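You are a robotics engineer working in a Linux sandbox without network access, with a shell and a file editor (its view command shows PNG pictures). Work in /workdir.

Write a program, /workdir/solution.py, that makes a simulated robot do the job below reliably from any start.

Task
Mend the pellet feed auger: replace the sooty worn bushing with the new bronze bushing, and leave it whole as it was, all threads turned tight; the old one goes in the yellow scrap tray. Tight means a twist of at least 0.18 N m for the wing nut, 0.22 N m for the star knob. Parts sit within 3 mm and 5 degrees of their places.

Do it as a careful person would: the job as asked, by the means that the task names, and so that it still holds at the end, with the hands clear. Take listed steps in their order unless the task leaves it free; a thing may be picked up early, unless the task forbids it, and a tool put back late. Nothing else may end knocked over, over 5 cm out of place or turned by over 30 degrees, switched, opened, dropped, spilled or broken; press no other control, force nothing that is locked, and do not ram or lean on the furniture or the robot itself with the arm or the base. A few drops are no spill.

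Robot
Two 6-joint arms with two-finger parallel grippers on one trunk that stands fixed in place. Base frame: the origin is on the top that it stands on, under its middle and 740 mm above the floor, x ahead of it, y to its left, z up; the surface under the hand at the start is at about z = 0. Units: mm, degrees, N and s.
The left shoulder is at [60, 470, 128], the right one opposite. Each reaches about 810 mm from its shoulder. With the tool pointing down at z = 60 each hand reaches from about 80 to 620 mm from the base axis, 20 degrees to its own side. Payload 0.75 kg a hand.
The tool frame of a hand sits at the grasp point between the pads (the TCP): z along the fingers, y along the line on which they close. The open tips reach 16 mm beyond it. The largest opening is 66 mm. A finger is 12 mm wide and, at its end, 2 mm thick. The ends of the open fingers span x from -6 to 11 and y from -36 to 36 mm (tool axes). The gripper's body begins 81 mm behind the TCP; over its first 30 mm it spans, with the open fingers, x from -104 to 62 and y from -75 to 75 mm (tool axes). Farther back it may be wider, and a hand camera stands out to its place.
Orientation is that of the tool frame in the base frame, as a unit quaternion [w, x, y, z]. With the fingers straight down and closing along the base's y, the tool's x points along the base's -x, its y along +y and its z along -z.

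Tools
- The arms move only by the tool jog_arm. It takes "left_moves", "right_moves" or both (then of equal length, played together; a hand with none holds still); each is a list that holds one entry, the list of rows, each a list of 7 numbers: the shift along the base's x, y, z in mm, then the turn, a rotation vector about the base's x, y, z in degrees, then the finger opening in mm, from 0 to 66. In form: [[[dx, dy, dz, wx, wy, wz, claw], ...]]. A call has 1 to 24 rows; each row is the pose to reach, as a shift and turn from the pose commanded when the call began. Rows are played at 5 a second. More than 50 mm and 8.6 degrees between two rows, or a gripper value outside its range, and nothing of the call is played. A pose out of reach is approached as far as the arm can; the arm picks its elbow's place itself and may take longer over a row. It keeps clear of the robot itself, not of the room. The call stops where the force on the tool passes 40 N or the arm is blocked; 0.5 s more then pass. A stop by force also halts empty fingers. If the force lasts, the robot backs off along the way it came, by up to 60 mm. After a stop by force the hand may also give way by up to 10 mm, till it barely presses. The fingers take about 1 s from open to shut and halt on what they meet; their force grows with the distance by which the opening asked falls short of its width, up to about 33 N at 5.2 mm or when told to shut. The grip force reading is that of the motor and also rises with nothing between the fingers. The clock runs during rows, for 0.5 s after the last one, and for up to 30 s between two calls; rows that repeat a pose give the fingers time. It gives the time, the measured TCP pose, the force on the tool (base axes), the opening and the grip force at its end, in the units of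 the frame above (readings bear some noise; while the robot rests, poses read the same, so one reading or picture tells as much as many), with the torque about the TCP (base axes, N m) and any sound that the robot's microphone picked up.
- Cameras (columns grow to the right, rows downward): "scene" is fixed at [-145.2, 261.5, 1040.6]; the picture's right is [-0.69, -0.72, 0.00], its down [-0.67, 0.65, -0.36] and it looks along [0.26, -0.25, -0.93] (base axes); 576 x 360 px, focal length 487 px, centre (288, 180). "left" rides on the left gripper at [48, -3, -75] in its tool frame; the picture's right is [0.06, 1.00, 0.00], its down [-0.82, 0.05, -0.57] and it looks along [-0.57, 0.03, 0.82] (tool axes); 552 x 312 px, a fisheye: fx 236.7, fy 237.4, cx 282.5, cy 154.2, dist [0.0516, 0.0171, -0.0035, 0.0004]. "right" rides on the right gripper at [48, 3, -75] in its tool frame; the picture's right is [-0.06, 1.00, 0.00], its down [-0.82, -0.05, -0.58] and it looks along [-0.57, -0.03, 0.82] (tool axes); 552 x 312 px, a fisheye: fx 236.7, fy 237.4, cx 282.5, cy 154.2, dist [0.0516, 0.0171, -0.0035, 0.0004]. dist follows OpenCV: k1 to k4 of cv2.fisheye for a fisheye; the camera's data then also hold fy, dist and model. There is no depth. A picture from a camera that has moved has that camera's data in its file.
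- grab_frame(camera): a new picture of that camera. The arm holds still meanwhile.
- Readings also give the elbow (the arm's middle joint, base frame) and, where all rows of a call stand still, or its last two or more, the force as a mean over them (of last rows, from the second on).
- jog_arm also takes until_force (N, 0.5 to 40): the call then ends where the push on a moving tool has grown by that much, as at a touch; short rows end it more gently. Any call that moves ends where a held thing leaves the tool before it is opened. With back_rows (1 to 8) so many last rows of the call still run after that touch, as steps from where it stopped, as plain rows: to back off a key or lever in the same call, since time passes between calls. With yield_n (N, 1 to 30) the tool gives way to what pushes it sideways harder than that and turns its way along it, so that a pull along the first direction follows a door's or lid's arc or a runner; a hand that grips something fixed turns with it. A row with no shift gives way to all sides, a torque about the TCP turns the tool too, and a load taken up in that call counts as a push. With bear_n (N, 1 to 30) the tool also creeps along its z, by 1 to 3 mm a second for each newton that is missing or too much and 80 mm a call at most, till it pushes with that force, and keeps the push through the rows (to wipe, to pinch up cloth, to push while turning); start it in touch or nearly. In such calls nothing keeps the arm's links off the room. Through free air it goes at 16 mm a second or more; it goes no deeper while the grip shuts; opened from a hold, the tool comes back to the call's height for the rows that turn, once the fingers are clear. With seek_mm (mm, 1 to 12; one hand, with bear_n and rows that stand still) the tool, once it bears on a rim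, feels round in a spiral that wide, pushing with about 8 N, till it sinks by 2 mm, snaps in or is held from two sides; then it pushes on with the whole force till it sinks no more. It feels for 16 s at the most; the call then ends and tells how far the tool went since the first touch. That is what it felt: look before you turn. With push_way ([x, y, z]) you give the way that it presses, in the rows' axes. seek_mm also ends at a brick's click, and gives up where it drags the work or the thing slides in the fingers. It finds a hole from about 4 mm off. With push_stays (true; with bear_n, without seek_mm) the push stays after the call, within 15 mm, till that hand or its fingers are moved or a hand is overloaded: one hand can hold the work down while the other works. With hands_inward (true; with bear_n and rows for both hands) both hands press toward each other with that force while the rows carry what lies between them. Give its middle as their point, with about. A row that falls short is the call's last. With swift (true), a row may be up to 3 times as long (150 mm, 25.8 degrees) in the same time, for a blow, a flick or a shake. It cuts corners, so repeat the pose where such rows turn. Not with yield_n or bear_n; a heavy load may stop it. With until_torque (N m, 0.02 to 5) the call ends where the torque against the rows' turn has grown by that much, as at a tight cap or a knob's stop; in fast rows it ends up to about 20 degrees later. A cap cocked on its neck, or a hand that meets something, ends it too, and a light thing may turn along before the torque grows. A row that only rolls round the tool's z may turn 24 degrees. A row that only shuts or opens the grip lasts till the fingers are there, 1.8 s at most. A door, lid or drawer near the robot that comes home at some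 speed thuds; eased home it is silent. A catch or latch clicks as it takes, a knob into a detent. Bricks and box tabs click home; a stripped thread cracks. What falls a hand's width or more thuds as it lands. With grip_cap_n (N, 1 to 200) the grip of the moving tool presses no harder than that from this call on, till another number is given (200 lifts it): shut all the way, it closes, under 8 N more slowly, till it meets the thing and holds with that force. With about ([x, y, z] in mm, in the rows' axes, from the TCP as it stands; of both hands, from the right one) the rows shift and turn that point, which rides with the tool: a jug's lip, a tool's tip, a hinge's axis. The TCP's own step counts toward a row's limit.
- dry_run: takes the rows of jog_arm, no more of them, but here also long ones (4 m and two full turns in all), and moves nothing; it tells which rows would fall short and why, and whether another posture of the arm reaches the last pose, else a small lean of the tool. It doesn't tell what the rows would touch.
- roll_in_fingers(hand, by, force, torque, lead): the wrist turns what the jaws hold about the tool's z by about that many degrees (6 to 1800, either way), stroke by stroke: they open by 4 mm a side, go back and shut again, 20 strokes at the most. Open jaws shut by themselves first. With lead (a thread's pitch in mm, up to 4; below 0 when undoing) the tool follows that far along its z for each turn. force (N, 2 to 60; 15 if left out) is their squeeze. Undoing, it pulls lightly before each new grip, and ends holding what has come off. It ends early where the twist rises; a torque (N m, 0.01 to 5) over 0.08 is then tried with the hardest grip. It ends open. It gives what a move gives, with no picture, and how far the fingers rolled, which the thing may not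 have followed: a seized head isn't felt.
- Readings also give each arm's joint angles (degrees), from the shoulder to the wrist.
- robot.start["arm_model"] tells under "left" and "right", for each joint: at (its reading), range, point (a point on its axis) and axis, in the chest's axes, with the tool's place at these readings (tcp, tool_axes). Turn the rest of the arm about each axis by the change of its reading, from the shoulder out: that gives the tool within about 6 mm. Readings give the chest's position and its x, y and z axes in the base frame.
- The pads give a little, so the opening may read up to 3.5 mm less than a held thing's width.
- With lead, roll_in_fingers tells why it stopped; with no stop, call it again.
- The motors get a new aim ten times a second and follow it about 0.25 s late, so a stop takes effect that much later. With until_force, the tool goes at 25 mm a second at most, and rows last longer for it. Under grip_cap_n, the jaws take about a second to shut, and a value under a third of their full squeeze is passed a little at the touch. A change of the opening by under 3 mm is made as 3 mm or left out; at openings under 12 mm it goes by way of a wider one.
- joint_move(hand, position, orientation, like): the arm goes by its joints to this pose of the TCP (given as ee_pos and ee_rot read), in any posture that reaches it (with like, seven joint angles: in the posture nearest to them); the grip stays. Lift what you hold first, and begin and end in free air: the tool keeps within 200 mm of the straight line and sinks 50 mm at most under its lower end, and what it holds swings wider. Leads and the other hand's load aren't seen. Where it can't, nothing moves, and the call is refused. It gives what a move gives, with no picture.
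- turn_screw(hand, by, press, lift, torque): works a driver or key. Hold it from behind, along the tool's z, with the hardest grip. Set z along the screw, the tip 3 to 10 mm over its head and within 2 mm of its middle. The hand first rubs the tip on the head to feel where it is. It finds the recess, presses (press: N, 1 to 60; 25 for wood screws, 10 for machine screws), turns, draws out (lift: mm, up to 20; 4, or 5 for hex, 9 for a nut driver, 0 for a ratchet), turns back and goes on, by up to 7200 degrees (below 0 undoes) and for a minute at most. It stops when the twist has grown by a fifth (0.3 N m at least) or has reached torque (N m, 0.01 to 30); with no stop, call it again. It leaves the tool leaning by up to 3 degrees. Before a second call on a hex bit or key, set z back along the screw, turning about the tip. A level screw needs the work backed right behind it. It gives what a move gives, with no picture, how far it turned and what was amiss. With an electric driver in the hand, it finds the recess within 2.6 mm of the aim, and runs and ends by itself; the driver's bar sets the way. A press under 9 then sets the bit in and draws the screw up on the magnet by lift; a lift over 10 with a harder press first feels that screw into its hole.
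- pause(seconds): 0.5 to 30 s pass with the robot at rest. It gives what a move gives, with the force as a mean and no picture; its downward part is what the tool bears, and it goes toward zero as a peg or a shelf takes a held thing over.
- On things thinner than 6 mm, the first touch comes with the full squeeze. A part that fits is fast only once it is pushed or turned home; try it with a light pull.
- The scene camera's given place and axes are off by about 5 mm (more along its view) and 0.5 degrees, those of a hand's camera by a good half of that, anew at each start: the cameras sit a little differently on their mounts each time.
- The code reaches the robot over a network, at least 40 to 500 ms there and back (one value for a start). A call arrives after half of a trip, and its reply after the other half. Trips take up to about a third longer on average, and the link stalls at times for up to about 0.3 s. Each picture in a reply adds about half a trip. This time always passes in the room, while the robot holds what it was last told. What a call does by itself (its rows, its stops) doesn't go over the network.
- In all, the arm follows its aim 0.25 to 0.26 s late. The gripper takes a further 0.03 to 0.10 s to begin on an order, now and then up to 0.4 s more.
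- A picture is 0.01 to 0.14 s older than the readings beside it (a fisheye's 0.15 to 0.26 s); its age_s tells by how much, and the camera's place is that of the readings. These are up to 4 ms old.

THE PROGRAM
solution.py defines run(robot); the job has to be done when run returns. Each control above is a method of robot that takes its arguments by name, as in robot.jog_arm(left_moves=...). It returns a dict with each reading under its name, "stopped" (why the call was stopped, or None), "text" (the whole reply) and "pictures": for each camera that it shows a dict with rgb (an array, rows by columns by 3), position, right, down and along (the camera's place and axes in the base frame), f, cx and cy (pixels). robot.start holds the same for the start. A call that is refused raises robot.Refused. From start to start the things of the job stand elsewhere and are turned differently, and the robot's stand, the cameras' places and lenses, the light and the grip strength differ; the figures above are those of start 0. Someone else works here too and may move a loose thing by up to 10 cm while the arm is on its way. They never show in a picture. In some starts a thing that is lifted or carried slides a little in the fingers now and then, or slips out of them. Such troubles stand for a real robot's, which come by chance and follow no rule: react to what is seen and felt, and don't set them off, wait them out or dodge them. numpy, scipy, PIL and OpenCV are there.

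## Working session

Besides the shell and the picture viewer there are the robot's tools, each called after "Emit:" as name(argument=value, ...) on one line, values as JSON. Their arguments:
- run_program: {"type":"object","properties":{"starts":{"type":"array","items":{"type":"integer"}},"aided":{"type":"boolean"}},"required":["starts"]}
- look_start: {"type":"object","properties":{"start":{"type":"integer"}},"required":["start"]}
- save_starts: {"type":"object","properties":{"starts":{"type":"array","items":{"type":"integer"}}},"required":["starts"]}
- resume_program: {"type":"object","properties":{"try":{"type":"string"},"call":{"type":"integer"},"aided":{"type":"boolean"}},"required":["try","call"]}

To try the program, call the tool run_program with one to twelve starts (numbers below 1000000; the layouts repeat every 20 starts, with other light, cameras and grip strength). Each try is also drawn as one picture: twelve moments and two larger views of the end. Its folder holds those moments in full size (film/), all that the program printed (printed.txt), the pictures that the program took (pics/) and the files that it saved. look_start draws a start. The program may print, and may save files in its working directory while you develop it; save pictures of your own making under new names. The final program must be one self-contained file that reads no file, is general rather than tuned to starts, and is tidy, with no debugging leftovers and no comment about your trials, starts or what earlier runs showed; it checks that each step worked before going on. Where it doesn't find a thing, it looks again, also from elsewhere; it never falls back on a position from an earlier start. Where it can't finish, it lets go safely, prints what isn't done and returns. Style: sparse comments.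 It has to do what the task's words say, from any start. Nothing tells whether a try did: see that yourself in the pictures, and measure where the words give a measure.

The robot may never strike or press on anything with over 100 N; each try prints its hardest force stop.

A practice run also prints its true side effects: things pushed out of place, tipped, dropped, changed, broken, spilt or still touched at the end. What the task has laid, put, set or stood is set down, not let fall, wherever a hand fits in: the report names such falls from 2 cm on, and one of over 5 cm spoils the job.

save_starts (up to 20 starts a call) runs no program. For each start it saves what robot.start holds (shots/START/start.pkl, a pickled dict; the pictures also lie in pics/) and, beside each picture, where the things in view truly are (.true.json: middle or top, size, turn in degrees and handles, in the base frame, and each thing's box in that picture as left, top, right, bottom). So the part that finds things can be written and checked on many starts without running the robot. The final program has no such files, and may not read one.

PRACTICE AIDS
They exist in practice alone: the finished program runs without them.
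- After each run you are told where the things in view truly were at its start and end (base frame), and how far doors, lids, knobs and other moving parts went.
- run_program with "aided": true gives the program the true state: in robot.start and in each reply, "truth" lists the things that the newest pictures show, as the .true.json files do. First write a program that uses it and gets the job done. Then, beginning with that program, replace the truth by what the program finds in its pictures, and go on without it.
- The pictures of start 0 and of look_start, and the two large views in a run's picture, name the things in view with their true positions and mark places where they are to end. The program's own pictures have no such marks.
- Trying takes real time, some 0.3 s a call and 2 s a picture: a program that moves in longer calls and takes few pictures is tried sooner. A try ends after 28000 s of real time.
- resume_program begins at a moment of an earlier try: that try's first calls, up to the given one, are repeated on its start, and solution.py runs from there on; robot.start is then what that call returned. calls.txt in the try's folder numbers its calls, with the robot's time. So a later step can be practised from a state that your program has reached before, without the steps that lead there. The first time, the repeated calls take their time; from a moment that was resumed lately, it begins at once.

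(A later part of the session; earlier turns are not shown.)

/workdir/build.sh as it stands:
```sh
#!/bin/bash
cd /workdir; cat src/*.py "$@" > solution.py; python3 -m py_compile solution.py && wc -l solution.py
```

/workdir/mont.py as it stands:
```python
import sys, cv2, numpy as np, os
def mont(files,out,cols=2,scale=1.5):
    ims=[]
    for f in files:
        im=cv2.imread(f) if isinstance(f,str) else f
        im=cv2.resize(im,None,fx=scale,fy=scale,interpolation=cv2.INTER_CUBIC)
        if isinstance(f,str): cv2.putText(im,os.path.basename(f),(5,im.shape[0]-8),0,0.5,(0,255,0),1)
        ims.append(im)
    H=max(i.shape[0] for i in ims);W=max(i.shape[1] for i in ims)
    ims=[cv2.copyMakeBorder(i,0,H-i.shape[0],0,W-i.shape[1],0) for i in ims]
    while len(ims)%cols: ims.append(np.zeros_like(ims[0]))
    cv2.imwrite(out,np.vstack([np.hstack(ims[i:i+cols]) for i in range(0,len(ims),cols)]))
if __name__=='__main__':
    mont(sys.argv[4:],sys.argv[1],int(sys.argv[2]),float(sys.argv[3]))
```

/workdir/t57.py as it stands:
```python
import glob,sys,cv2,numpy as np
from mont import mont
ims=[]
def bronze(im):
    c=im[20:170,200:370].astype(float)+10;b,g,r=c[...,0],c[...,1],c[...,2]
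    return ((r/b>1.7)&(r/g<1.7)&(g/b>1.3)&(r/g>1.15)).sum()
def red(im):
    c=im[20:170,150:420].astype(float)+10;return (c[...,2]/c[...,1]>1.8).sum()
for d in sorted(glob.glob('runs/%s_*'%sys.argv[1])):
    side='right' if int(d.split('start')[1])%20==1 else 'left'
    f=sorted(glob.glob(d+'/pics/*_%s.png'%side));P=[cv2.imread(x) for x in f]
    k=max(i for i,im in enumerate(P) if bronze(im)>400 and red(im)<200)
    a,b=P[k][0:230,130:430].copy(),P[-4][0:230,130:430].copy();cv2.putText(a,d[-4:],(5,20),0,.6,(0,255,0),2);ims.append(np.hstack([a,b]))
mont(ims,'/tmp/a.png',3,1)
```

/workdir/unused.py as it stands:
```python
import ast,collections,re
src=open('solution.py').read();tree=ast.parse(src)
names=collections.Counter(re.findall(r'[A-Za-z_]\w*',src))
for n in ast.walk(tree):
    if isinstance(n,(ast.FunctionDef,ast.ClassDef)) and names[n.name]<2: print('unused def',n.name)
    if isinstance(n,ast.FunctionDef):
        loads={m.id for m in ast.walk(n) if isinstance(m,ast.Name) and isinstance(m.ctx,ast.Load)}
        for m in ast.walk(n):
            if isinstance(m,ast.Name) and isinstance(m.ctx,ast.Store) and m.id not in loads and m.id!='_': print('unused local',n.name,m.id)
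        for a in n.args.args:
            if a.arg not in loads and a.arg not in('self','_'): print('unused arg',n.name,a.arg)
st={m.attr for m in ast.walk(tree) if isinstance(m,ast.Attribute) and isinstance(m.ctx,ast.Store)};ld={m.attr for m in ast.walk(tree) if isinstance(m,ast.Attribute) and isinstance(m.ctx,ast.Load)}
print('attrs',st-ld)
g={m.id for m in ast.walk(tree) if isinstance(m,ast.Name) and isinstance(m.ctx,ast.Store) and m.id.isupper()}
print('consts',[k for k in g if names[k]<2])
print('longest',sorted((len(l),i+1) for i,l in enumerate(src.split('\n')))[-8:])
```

View /tmp/a.png

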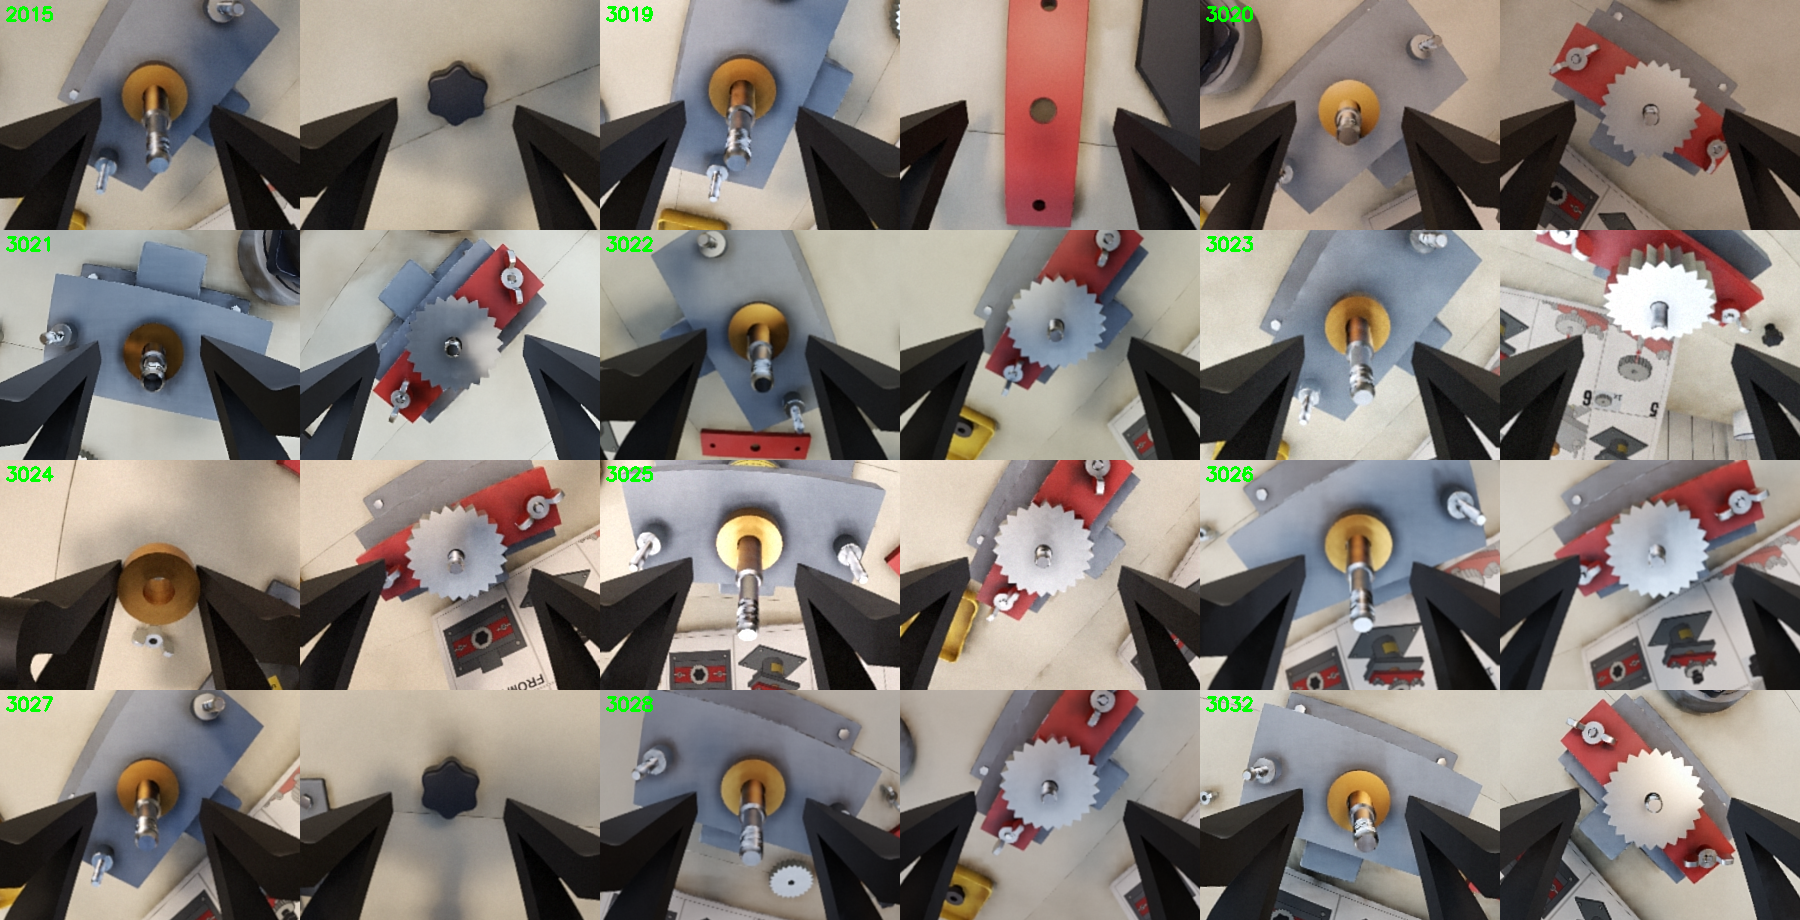

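```bash
cd /workdir && ./build.sh && cp solution.py old/solution_074.py && python3 unused.py | tail -3; diff solution.py old/solution_069.py | grep -c '^[<>]'; grep -n "pickle\|open(\|truth\|harness" solution.py; python3 - <<'E'
import glob,cv2,numpy as np
fs=sorted(glob.glob('/workdir/runs/069_start3024/pics/*left.png'))
def br(f):
    c=cv2.imread(f)[20:170,200:370].astype(float)+10;b,g,r=c[...,0],c[...,1],c[...,2]
    return ((r/b>1.7)&(r/g<1.7)&(g/b>1.3)&(r/g>1.15)).sum()>400 and (c[...,2]/c[...,1]>1.8).sum()<200
k=max(i for i,f in enumerate(fs) if br(f) and int(f.split('/')[-1][:3])<470)
ims=[cv2.putText(cv2.imread(f)[0:270,110:450].copy(),f.split('/')[-1],(5,18),0,.6,(0,255,0),2) for f in fs[k-1:k+4]]
cv2.imwrite('/tmp/b.png',np.hstack(ims))
E
```

```text
2196 solution.py
attrs set()
consts []
longest [(144, 1438), (144, 1675), (145, 1100), (145, 1494), (145, 1678), (148, 1491), (149, 1533), (151, 1101)]
17
```

View /tmp/b.png

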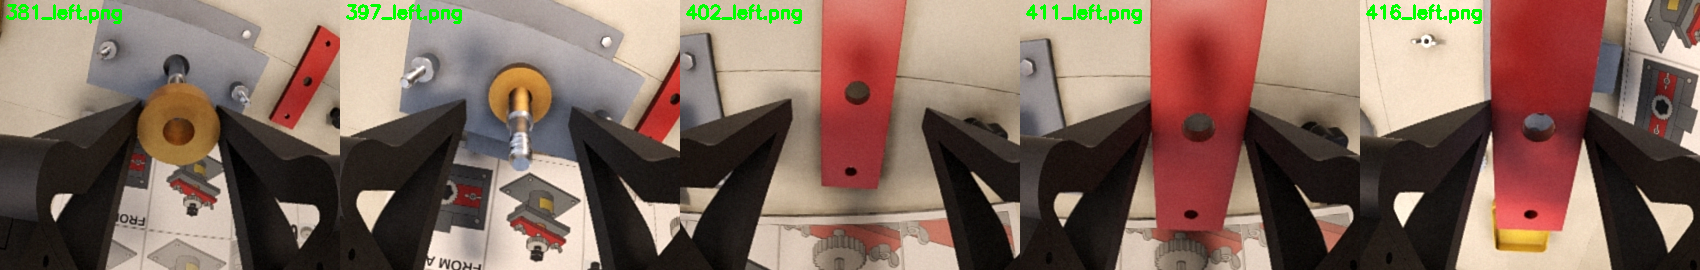

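Emit:
run_program(starts=[4000,4001,4009,4010,4011,4012,4013,4014,4015,4017,4018,4019], aided=false)

```text
start 4000: the program ran to its end; ended at 1176 s after 620 calls; force stops 0; side effects: none; picture: runs/074_start4000/film.png
truly, at the start (base frame, mm): new bronze bushing middle [176.0, 203.0, 12.0], turned 128.0 degrees; retainer plate middle [135.0, 60.0, 111.0], turned -90.0 degrees; drive gear middle [135.0, 60.0, 143.0], turned -90.0 degrees; wing nut middle [135.0, 115.0, 126.0], turned -90.0 degrees; wing nut middle [135.0, 5.0, 126.0], turned -90.0 degrees; star knob middle [135.0, 60.0, 164.0], turned -90.0 degrees; yellow scrap tray inside top [130.0, -230.0, 4.0], turned -90.0 degrees; leaflet middle [380.0, 165.0, 133.0], turned -102.0 degrees; yellow scrap tray middle [130.0, -230.0, 13.0], turned -90.0 degrees
truly, at the end (base frame, mm): retainer plate middle [136.0, 59.0, 111.0], turned -90.0 degrees; drive gear middle [134.0, 60.0, 143.0], turned -90.0 degrees; wing nut middle [135.0, 115.0, 126.0], turned -26.0 degrees; wing nut middle [135.0, 5.0, 126.0], turned -37.0 degrees; star knob middle [135.0, 60.0, 164.0], turned 14.0 degrees; sooty worn bushing middle [129.0, -211.0, 16.0], turned -120.0 degrees; yellow scrap tray inside top [130.0, -230.0, 4.0], turned -90.0 degrees; enamel mug middle [500.0, 640.0, 40.0], turned 50.0 degrees; leaflet middle [380.0, 165.0, 133.0], turned -102.0 degrees
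The auger is mended and the worn bushing is in the tray.

start 4001: the program ran to its end; ended at 1152 s after 557 calls; force stops 0; side effects: none; picture: runs/074_start4001/film.png
truly, at the start (base frame, mm): new bronze bushing middle [286.0, -25.0, 12.0], turned 1.0 degrees; retainer plate middle [115.0, -110.0, 111.0], turned 90.0 degrees; drive gear middle [115.0, -110.0, 143.0], turned 90.0 degrees; wing nut middle [115.0, -165.0, 126.0], turned 90.0 degrees; wing nut middle [115.0, -55.0, 126.0], turned 90.0 degrees; star knob middle [115.0, -110.0, 164.0], turned 90.0 degrees; yellow scrap tray inside top [120.0, 180.0, 4.0], turned 90.0 degrees
truly, at the end (base frame, mm): new bronze bushing middle [115.0, -110.0, 94.0], turned -10.0 degrees; retainer plate middle [115.0, -109.0, 111.0], turned 90.0 degrees; drive gear middle [115.0, -110.0, 143.0], turned 90.0 degrees; wing nut middle [115.0, -165.0, 126.0], turned 110.0 degrees; wing nut middle [115.0, -55.0, 126.0], turned -38.0 degrees; star knob middle [115.0, -110.0, 164.0], turned 135.0 degrees; sooty worn bushing middle [120.0, 180.0, 16.0], turned 23.0 degrees; yellow scrap tray inside top [120.0, 180.0, 4.0], turned 90.0 degrees
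The auger is mended and the worn bushing is in the tray.

start 4009: the program ran to its end; ended at 1152 s after 641 calls; force stops 0; side effects: none; picture: runs/074_start4009/film.png
truly, at the start (base frame, mm): new bronze bushing middle [119.0, 221.0, 12.0], turned 69.0 degrees; retainer plate middle [185.0, 110.0, 111.0], turned -90.0 degrees; drive gear middle [185.0, 110.0, 143.0], turned -90.0 degrees; wing nut middle [185.0, 165.0, 126.0], turned -90.0 degrees; wing nut middle [185.0, 55.0, 126.0], turned -90.0 degrees; star knob middle [185.0, 110.0, 164.0], turned -90.0 degrees; yellow scrap tray inside top [180.0, -180.0, 4.0], turned -90.0 degrees; leaflet middle [483.0, 54.0, 133.0], turned -104.0 degrees; yellow scrap tray middle [180.0, -180.0, 13.0], turned -90.0 degrees
truly, at the end (base frame, mm): retainer plate middle [186.0, 109.0, 111.0], turned -90.0 degrees; drive gear middle [185.0, 110.0, 143.0], turned -90.0 degrees; wing nut middle [185.0, 165.0, 126.0], turned -103.0 degrees; wing nut middle [185.0, 55.0, 126.0], turned -101.0 degrees; star knob middle [185.0, 110.0, 164.0], turned 26.0 degrees; sooty worn bushing middle [180.0, -157.0, 16.0], turned 37.0 degrees; yellow scrap tray inside top [180.0, -180.0, 4.0], turned -90.0 degrees; enamel mug middle [550.0, 690.0, 40.0], turned 50.0 degrees
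Mishap: the retainer plate is not where it was.
The auger is mended and the worn bushing is in the tray.

start 4010: the program ran to its end; ended at 1215 s after 690 calls; force stops 0; side effects: none; picture: runs/074_start4010/film.png
truly, at the start (base frame, mm): new bronze bushing middle [301.0, 160.0, 12.0], turned 121.0 degrees; retainer plate middle [285.0, 10.0, 111.0], turned -90.0 degrees; drive gear middle [285.0, 10.0, 143.0], turned -90.0 degrees; wing nut middle [285.0, 65.0, 126.0], turned -90.0 degrees; wing nut middle [285.0, -45.0, 126.0], turned -90.0 degrees; star knob middle [285.0, 10.0, 164.0], turned -90.0 degrees; yellow scrap tray inside top [144.0, -152.0, 4.0], turned -176.0 degrees; yellow scrap tray middle [144.0, -152.0, 13.0], turned -176.0 degrees; leaflet middle [570.0, -118.0, 133.0], turned -71.0 degrees
truly, at the end (base frame, mm): retainer plate middle [286.0, 11.0, 111.0], turned -90.0 degrees; drive gear middle [285.0, 10.0, 143.0], turned -90.0 degrees; wing nut middle [285.0, 65.0, 126.0], turned -46.0 degrees; wing nut middle [285.0, -45.0, 126.0], turned -131.0 degrees; star knob middle [285.0, 10.0, 164.0], turned 45.0 degrees; sooty worn bushing middle [147.0, -149.0, 16.0], turned 138.0 degrees; yellow scrap tray inside top [144.0, -152.0, 4.0], turned -176.0 degrees
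Mishap: the fingers lost the second wing nut.
The auger is mended and the worn bushing is in the tray.

start 4011: the program ran to its end; ended at 1098 s after 646 calls; force stops 0; side effects: none; picture: runs/074_start4011/film.png
truly, at the start (base frame, mm): new bronze bushing middle [157.0, -35.0, 12.0], turned -12.0 degrees; retainer plate middle [185.0, 110.0, 111.0], turned -90.0 degrees; drive gear middle [185.0, 110.0, 143.0], turned -90.0 degrees; wing nut middle [185.0, 165.0, 126.0], turned -90.0 degrees; wing nut middle [185.0, 55.0, 126.0], turned -90.0 degrees; star knob middle [185.0, 110.0, 164.0], turned -90.0 degrees; yellow scrap tray inside top [180.0, -180.0, 4.0], turned -90.0 degrees; leaflet middle [448.0, 233.0, 133.0], turned -106.0 degrees; yellow scrap tray middle [180.0, -180.0, 13.0], turned -90.0 degrees
truly, at the end (base frame, mm): retainer plate middle [185.0, 110.0, 111.0], turned -90.0 degrees; drive gear middle [185.0, 110.0, 143.0], turned -90.0 degrees; wing nut middle [185.0, 165.0, 126.0], turned -26.0 degrees; star knob middle [185.0, 110.0, 164.0], turned 34.0 degrees; sooty worn bushing middle [179.0, -170.0, 16.0], turned 76.0 degrees; yellow scrap tray inside top [180.0, -180.0, 4.0], turned -90.0 degrees; leaflet middle [448.0, 233.0, 133.0], turned -106.0 degrees; enamel mug middle [550.0, 690.0, 40.0], turned 50.0 degrees
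The auger is mended and the worn bushing is in the tray.

start 4012: the program ran to its end; ended at 1272 s after 614 calls; force stops 0; side effects: none; picture: runs/074_start4012/film.png
truly, at the start (base frame, mm): new bronze bushing middle [140.0, 191.0, 12.0], turned 27.0 degrees; retainer plate middle [135.0, 60.0, 111.0], turned -90.0 degrees; drive gear middle [135.0, 60.0, 143.0], turned -90.0 degrees; wing nut middle [135.0, 115.0, 126.0], turned -90.0 degrees; wing nut middle [135.0, 5.0, 126.0], turned -90.0 degrees; star knob middle [135.0, 60.0, 164.0], turned -90.0 degrees; yellow scrap tray inside top [130.0, -230.0, 4.0], turned -90.0 degrees; leaflet middle [361.0, 177.0, 133.0], turned -96.0 degrees; yellow scrap tray middle [130.0, -230.0, 13.0], turned -90.0 degrees
truly, at the end (base frame, mm): retainer plate middle [135.0, 59.0, 111.0], turned -90.0 degrees; drive gear middle [135.0, 59.0, 143.0], turned -90.0 degrees; wing nut middle [135.0, 115.0, 126.0], turned -47.0 degrees; wing nut middle [135.0, 5.0, 126.0], turned -68.0 degrees; star knob middle [135.0, 60.0, 164.0], turned 28.0 degrees; sooty worn bushing middle [133.0, -205.0, 16.0], turned -100.0 degrees; yellow scrap tray inside top [130.0, -230.0, 4.0], turned -90.0 degrees; enamel mug middle [500.0, 640.0, 40.0], turned 50.0 degrees; leaflet middle [361.0, 177.0, 133.0], turned -96.0 degrees
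The auger is mended and the worn bushing is in the tray.

start 4013: the program ran to its end; ended at 1194 s after 619 calls; force stops 0; side effects: none; picture: runs/074_start4013/film.png
truly, at the start (base frame, mm): new bronze bushing middle [364.0, 222.0, 12.0], turned 61.0 degrees; retainer plate middle [285.0, 110.0, 111.0], turned -90.0 degrees; drive gear middle [285.0, 110.0, 143.0], turned -90.0 degrees; wing nut middle [285.0, 165.0, 126.0], turned -90.0 degrees; wing nut middle [285.0, 55.0, 126.0], turned -90.0 degrees; star knob middle [285.0, 110.0, 164.0], turned -90.0 degrees; yellow scrap tray inside top [280.0, -180.0, 4.0], turned -90.0 degrees; leaflet middle [562.0, 78.0, 133.0], turned -96.0 degrees; yellow scrap tray middle [280.0, -180.0, 13.0], turned -90.0 degrees
truly, at the end (base frame, mm): retainer plate middle [285.0, 111.0, 111.0], turned -90.0 degrees; drive gear middle [285.0, 110.0, 143.0], turned -90.0 degrees; wing nut middle [285.0, 165.0, 126.0], turned 145.0 degrees; wing nut middle [285.0, 55.0, 126.0], turned 83.0 degrees; star knob middle [285.0, 110.0, 164.0], turned 62.0 degrees; sooty worn bushing middle [279.0, -140.0, 16.0], turned -20.0 degrees; yellow scrap tray inside top [280.0, -180.0, 4.0], turned -90.0 degrees
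Mishap: the first wing nut is not where it was.
The auger is mended and the worn bushing is in the tray.

start 4014: the program ran to its end; ended at 1261 s after 638 calls; force stops 0; side effects: none; picture: runs/074_start4014/film.png
truly, at the start (base frame, mm): new bronze bushing middle [129.0, 98.0, 12.0], turned -89.0 degrees; retainer plate middle [235.0, 60.0, 111.0], turned -90.0 degrees; drive gear middle [235.0, 60.0, 143.0], turned -90.0 degrees; wing nut middle [235.0, 115.0, 126.0], turned -90.0 degrees; wing nut middle [235.0, 5.0, 126.0], turned -90.0 degrees; star knob middle [235.0, 60.0, 164.0], turned -90.0 degrees; yellow scrap tray inside top [166.0, -105.0, 4.0], turned -121.0 degrees; leaflet middle [434.0, 33.0, 133.0], turned -106.0 degrees; yellow scrap tray middle [166.0, -105.0, 13.0], turned -121.0 degrees
truly, at the end (base frame, mm): retainer plate middle [234.0, 61.0, 111.0], turned -90.0 degrees; drive gear middle [235.0, 61.0, 143.0], turned -90.0 degrees; wing nut middle [235.0, 115.0, 126.0], turned -85.0 degrees; wing nut middle [235.0, 5.0, 126.0], turned -97.0 degrees; star knob middle [235.0, 60.0, 164.0], turned 31.0 degrees; sooty worn bushing middle [156.0, -122.0, 16.0], turned -136.0 degrees; yellow scrap tray inside top [166.0, -105.0, 4.0], turned -121.0 degrees
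Mishap: the first wing nut is not where it was.
The auger is mended and the worn bushing is in the tray.

start 4015: the program ran to its end; ended at 1088 s after 615 calls; force stops 0; side effects: none; picture: runs/074_start4015/film.png
truly, at the start (base frame, mm): new bronze bushing middle [233.0, -50.0, 12.0], turned -30.0 degrees; retainer plate middle [185.0, 110.0, 111.0], turned -90.0 degrees; drive gear middle [185.0, 110.0, 143.0], turned -90.0 degrees; wing nut middle [185.0, 165.0, 126.0], turned -90.0 degrees; wing nut middle [185.0, 55.0, 126.0], turned -90.0 degrees; star knob middle [185.0, 110.0, 164.0], turned -90.0 degrees; yellow scrap tray inside top [180.0, -180.0, 4.0], turned -90.0 degrees; leaflet middle [471.0, -8.0, 133.0], turned -101.0 degrees; yellow scrap tray middle [180.0, -180.0, 13.0], turned -90.0 degrees
truly, at the end (base frame, mm): retainer plate middle [186.0, 110.0, 111.0], turned -90.0 degrees; drive gear middle [185.0, 110.0, 143.0], turned -90.0 degrees; wing nut middle [185.0, 165.0, 126.0], turned -104.0 degrees; wing nut middle [185.0, 55.0, 126.0], turned -122.0 degrees; star knob middle [185.0, 110.0, 164.0], turned 28.0 degrees; sooty worn bushing middle [181.0, -155.0, 16.0], turned 74.0 degrees; yellow scrap tray inside top [180.0, -180.0, 4.0], turned -90.0 degrees
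The auger is mended and the worn bushing is in the tray.

start 4017: the program ran to its end; ended at 1117 s after 591 calls; force stops 0; side effects: none; picture: runs/074_start4017/film.png
truly, at the start (base frame, mm): new bronze bushing middle [281.0, -32.0, 12.0], turned -115.0 degrees; retainer plate middle [185.0, 110.0, 111.0], turned -90.0 degrees; drive gear middle [185.0, 110.0, 143.0], turned -90.0 degrees; wing nut middle [185.0, 165.0, 126.0], turned -90.0 degrees; wing nut middle [185.0, 55.0, 126.0], turned -90.0 degrees; star knob middle [185.0, 110.0, 164.0], turned -90.0 degrees; yellow scrap tray inside top [180.0, -180.0, 4.0], turned -90.0 degrees; leaflet middle [429.0, 119.0, 133.0], turned -90.0 degrees; yellow scrap tray middle [180.0, -180.0, 13.0], turned -90.0 degrees
truly, at the end (base frame, mm): retainer plate middle [184.0, 111.0, 111.0], turned -90.0 degrees; drive gear middle [185.0, 110.0, 143.0], turned -90.0 degrees; wing nut middle [185.0, 165.0, 126.0], turned -104.0 degrees; wing nut middle [185.0, 55.0, 126.0], turned -102.0 degrees; star knob middle [185.0, 110.0, 164.0], turned 31.0 degrees; sooty worn bushing middle [181.0, -169.0, 16.0], turned 49.0 degrees; yellow scrap tray inside top [180.0, -180.0, 4.0], turned -90.0 degrees; leaflet middle [429.0, 119.0, 133.0], turned -90.0 degrees
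The auger is mended and the worn bushing is in the tray.

start 4018: the program ran to its end; ended at 1409 s after 649 calls; force stops 0; side effects: none; picture: runs/074_start4018/film.png
truly, at the start (base frame, mm): new bronze bushing middle [186.0, 8.0, 12.0], turned 169.0 degrees; retainer plate middle [285.0, 110.0, 111.0], turned -90.0 degrees; drive gear middle [285.0, 110.0, 143.0], turned -90.0 degrees; wing nut middle [285.0, 165.0, 126.0], turned -90.0 degrees; wing nut middle [285.0, 55.0, 126.0], turned -90.0 degrees; star knob middle [285.0, 110.0, 164.0], turned -90.0 degrees; yellow scrap tray inside top [280.0, -180.0, 4.0], turned -90.0 degrees; leaflet middle [510.0, 46.0, 133.0], turned -106.0 degrees; yellow scrap tray middle [280.0, -180.0, 13.0], turned -90.0 degrees
truly, at the end (base frame, mm): retainer plate middle [285.0, 109.0, 111.0], turned -90.0 degrees; drive gear middle [285.0, 110.0, 143.0], turned 30.0 degrees; wing nut middle [285.0, 165.0, 126.0], turned 121.0 degrees; wing nut middle [285.0, 55.0, 126.0], turned -57.0 degrees; star knob middle [285.0, 110.0, 164.0], turned 46.0 degrees; sooty worn bushing middle [280.0, -149.0, 16.0], turned -23.0 degrees; yellow scrap tray inside top [280.0, -180.0, 4.0], turned -90.0 degrees
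Mishap: the drive gear slipped out of the fingers.
The auger is mended and the worn bushing is in the tray.

start 4019: the program ran to its end; ended at 1221 s after 581 calls; force stops 0; side effects: none; picture: runs/074_start4019/film.png
truly, at the start (base frame, mm): new bronze bushing middle [297.0, 37.0, 12.0], turned -171.0 degrees; retainer plate middle [185.0, 110.0, 111.0], turned -90.0 degrees; drive gear middle [185.0, 110.0, 143.0], turned -90.0 degrees; wing nut middle [185.0, 165.0, 126.0], turned -90.0 degrees; wing nut middle [185.0, 55.0, 126.0], turned -90.0 degrees; star knob middle [185.0, 110.0, 164.0], turned -90.0 degrees; yellow scrap tray inside top [180.0, -180.0, 4.0], turned -90.0 degrees; leaflet middle [469.0, 21.0, 133.0], turned -101.0 degrees; yellow scrap tray middle [180.0, -180.0, 13.0], turned -90.0 degrees
truly, at the end (base frame, mm): retainer plate middle [185.0, 111.0, 111.0], turned -90.0 degrees; drive gear middle [185.0, 109.0, 143.0], turned -90.0 degrees; wing nut middle [185.0, 165.0, 126.0], turned -91.0 degrees; wing nut middle [185.0, 55.0, 126.0], turned -86.0 degrees; star knob middle [185.0, 110.0, 164.0], turned 46.0 degrees; sooty worn bushing middle [181.0, -157.0, 16.0], turned -49.0 degrees; yellow scrap tray inside top [180.0, -180.0, 4.0], turned -90.0 degrees
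The auger is mended and the worn bushing is in the tray.
```

```bash
cd /workdir && cmp solution.py old/solution_074.py && python3 t57.py 074 && python3 - <<'E'
import glob,cv2,numpy as np
fs=sorted(glob.glob('/workdir/runs/074_start4011/pics/*left.png'))[-8:]
ims=[cv2.putText(cv2.imread(f)[0:280,70:490].copy(),f.split('/')[-1],(5,18),0,.6,(0,255,0),2) for f in fs]
cv2.imwrite('/tmp/b.png',np.vstack([np.hstack(ims[:4]),np.hstack(ims[4:])]))
E
```

```text
(no output)
```

View /tmp/a.png

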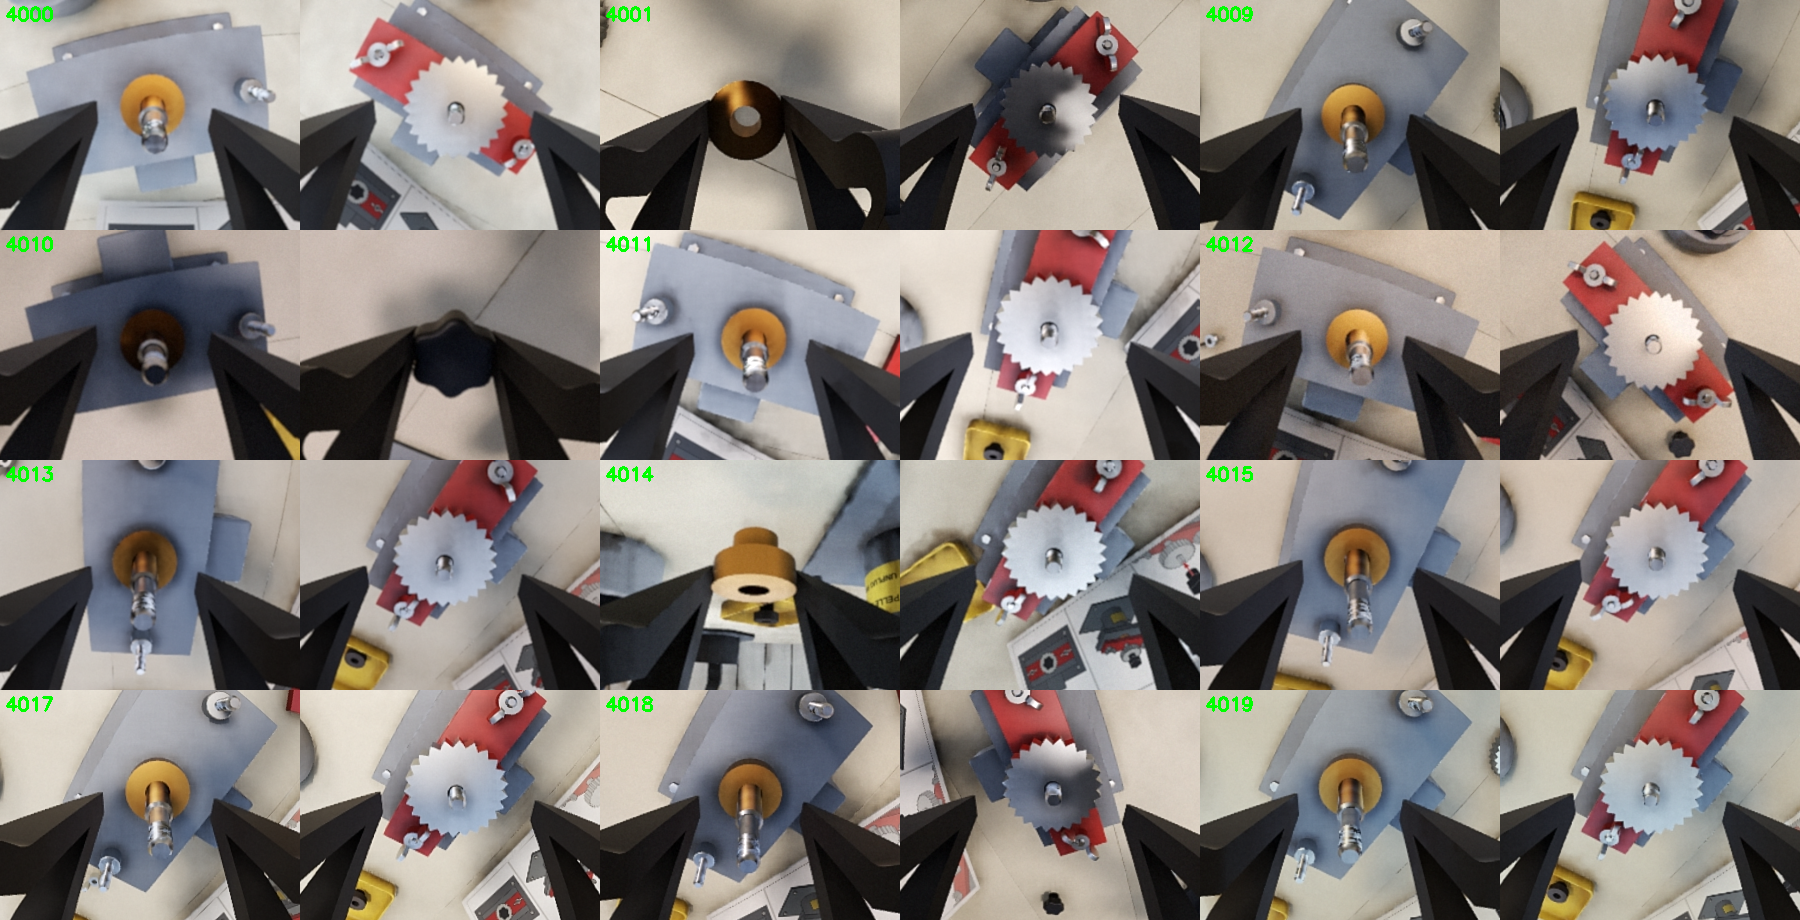

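View /tmp/b.png

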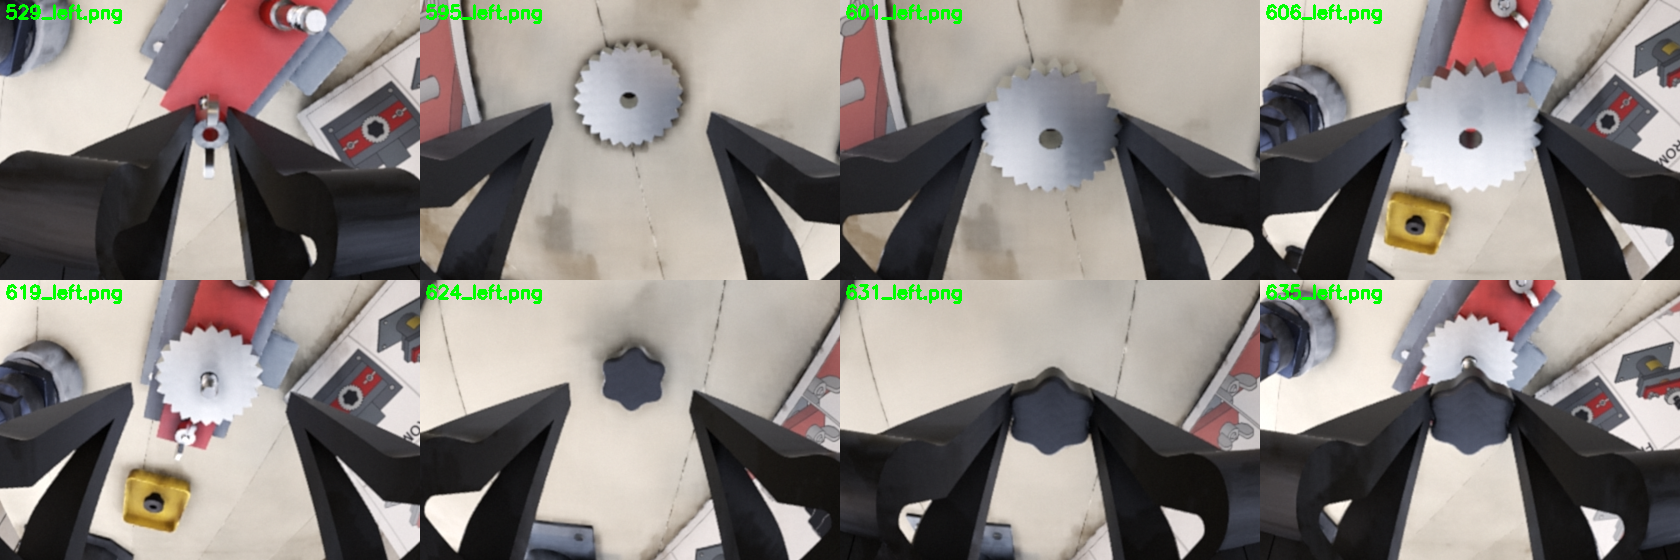

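```bash
cd /workdir && python3 - <<'E'
import glob,cv2,numpy as np
fs=sorted(glob.glob('/workdir/runs/074_start4014/pics/*left.png'))
def br(f):
    c=cv2.imread(f)[20:170,200:370].astype(float)+10;b,g,r=c[...,0],c[...,1],c[...,2]
    return ((r/b>1.7)&(r/g<1.7)&(g/b>1.3)&(r/g>1.15)).sum()>400 and (c[...,2]/c[...,1]>1.8).sum()<200
k=max(i for i,f in enumerate(fs) if br(f))
ims=[cv2.putText(cv2.imread(f)[0:270,110:450].copy(),f.split('/')[-1],(5,18),0,.6,(0,255,0),2) for f in fs[k:k+5]]
cv2.imwrite('/tmp/b.png',np.hstack(ims))
E
cmp solution.py runs/074_start4019/solution.py && echo "same as tried"; grep -n "^import\|^from\|print(" solution.py; grep -n -i "trial\|debug\|todo\|start [0-9]" solution.py
```

```text
same as tried
2:import collections
3:import functools
4:import itertools
6:import cv2
7:import numpy as np
8:from scipy.spatial import KDTree
9:from scipy.spatial.transform import Rotation
2182:                print(f"Mishap: {mishap}.")
2194:            print(f"Giving up, as {trouble}. Not done:", "; ".join(what for what, _, _ in steps[i:]) + ".")
2196:    print("The auger is mended and the worn bushing is in the tray.")
```

View /tmp/b.png

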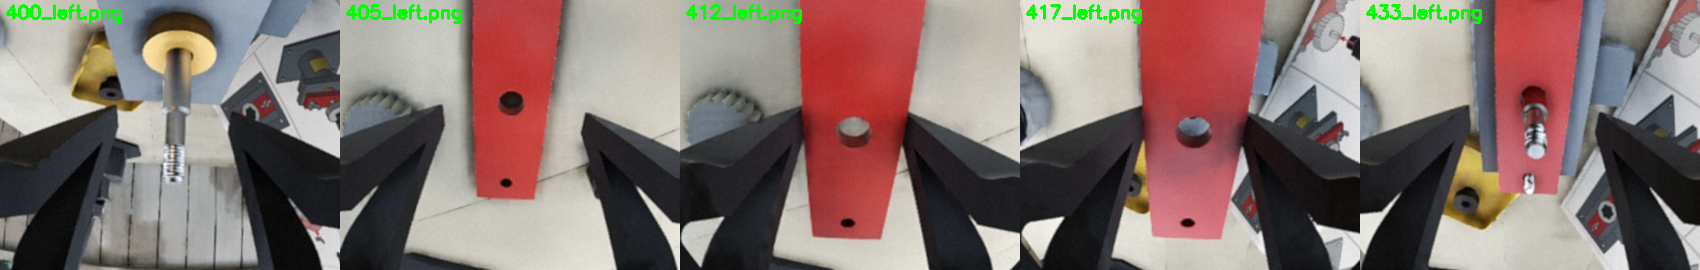

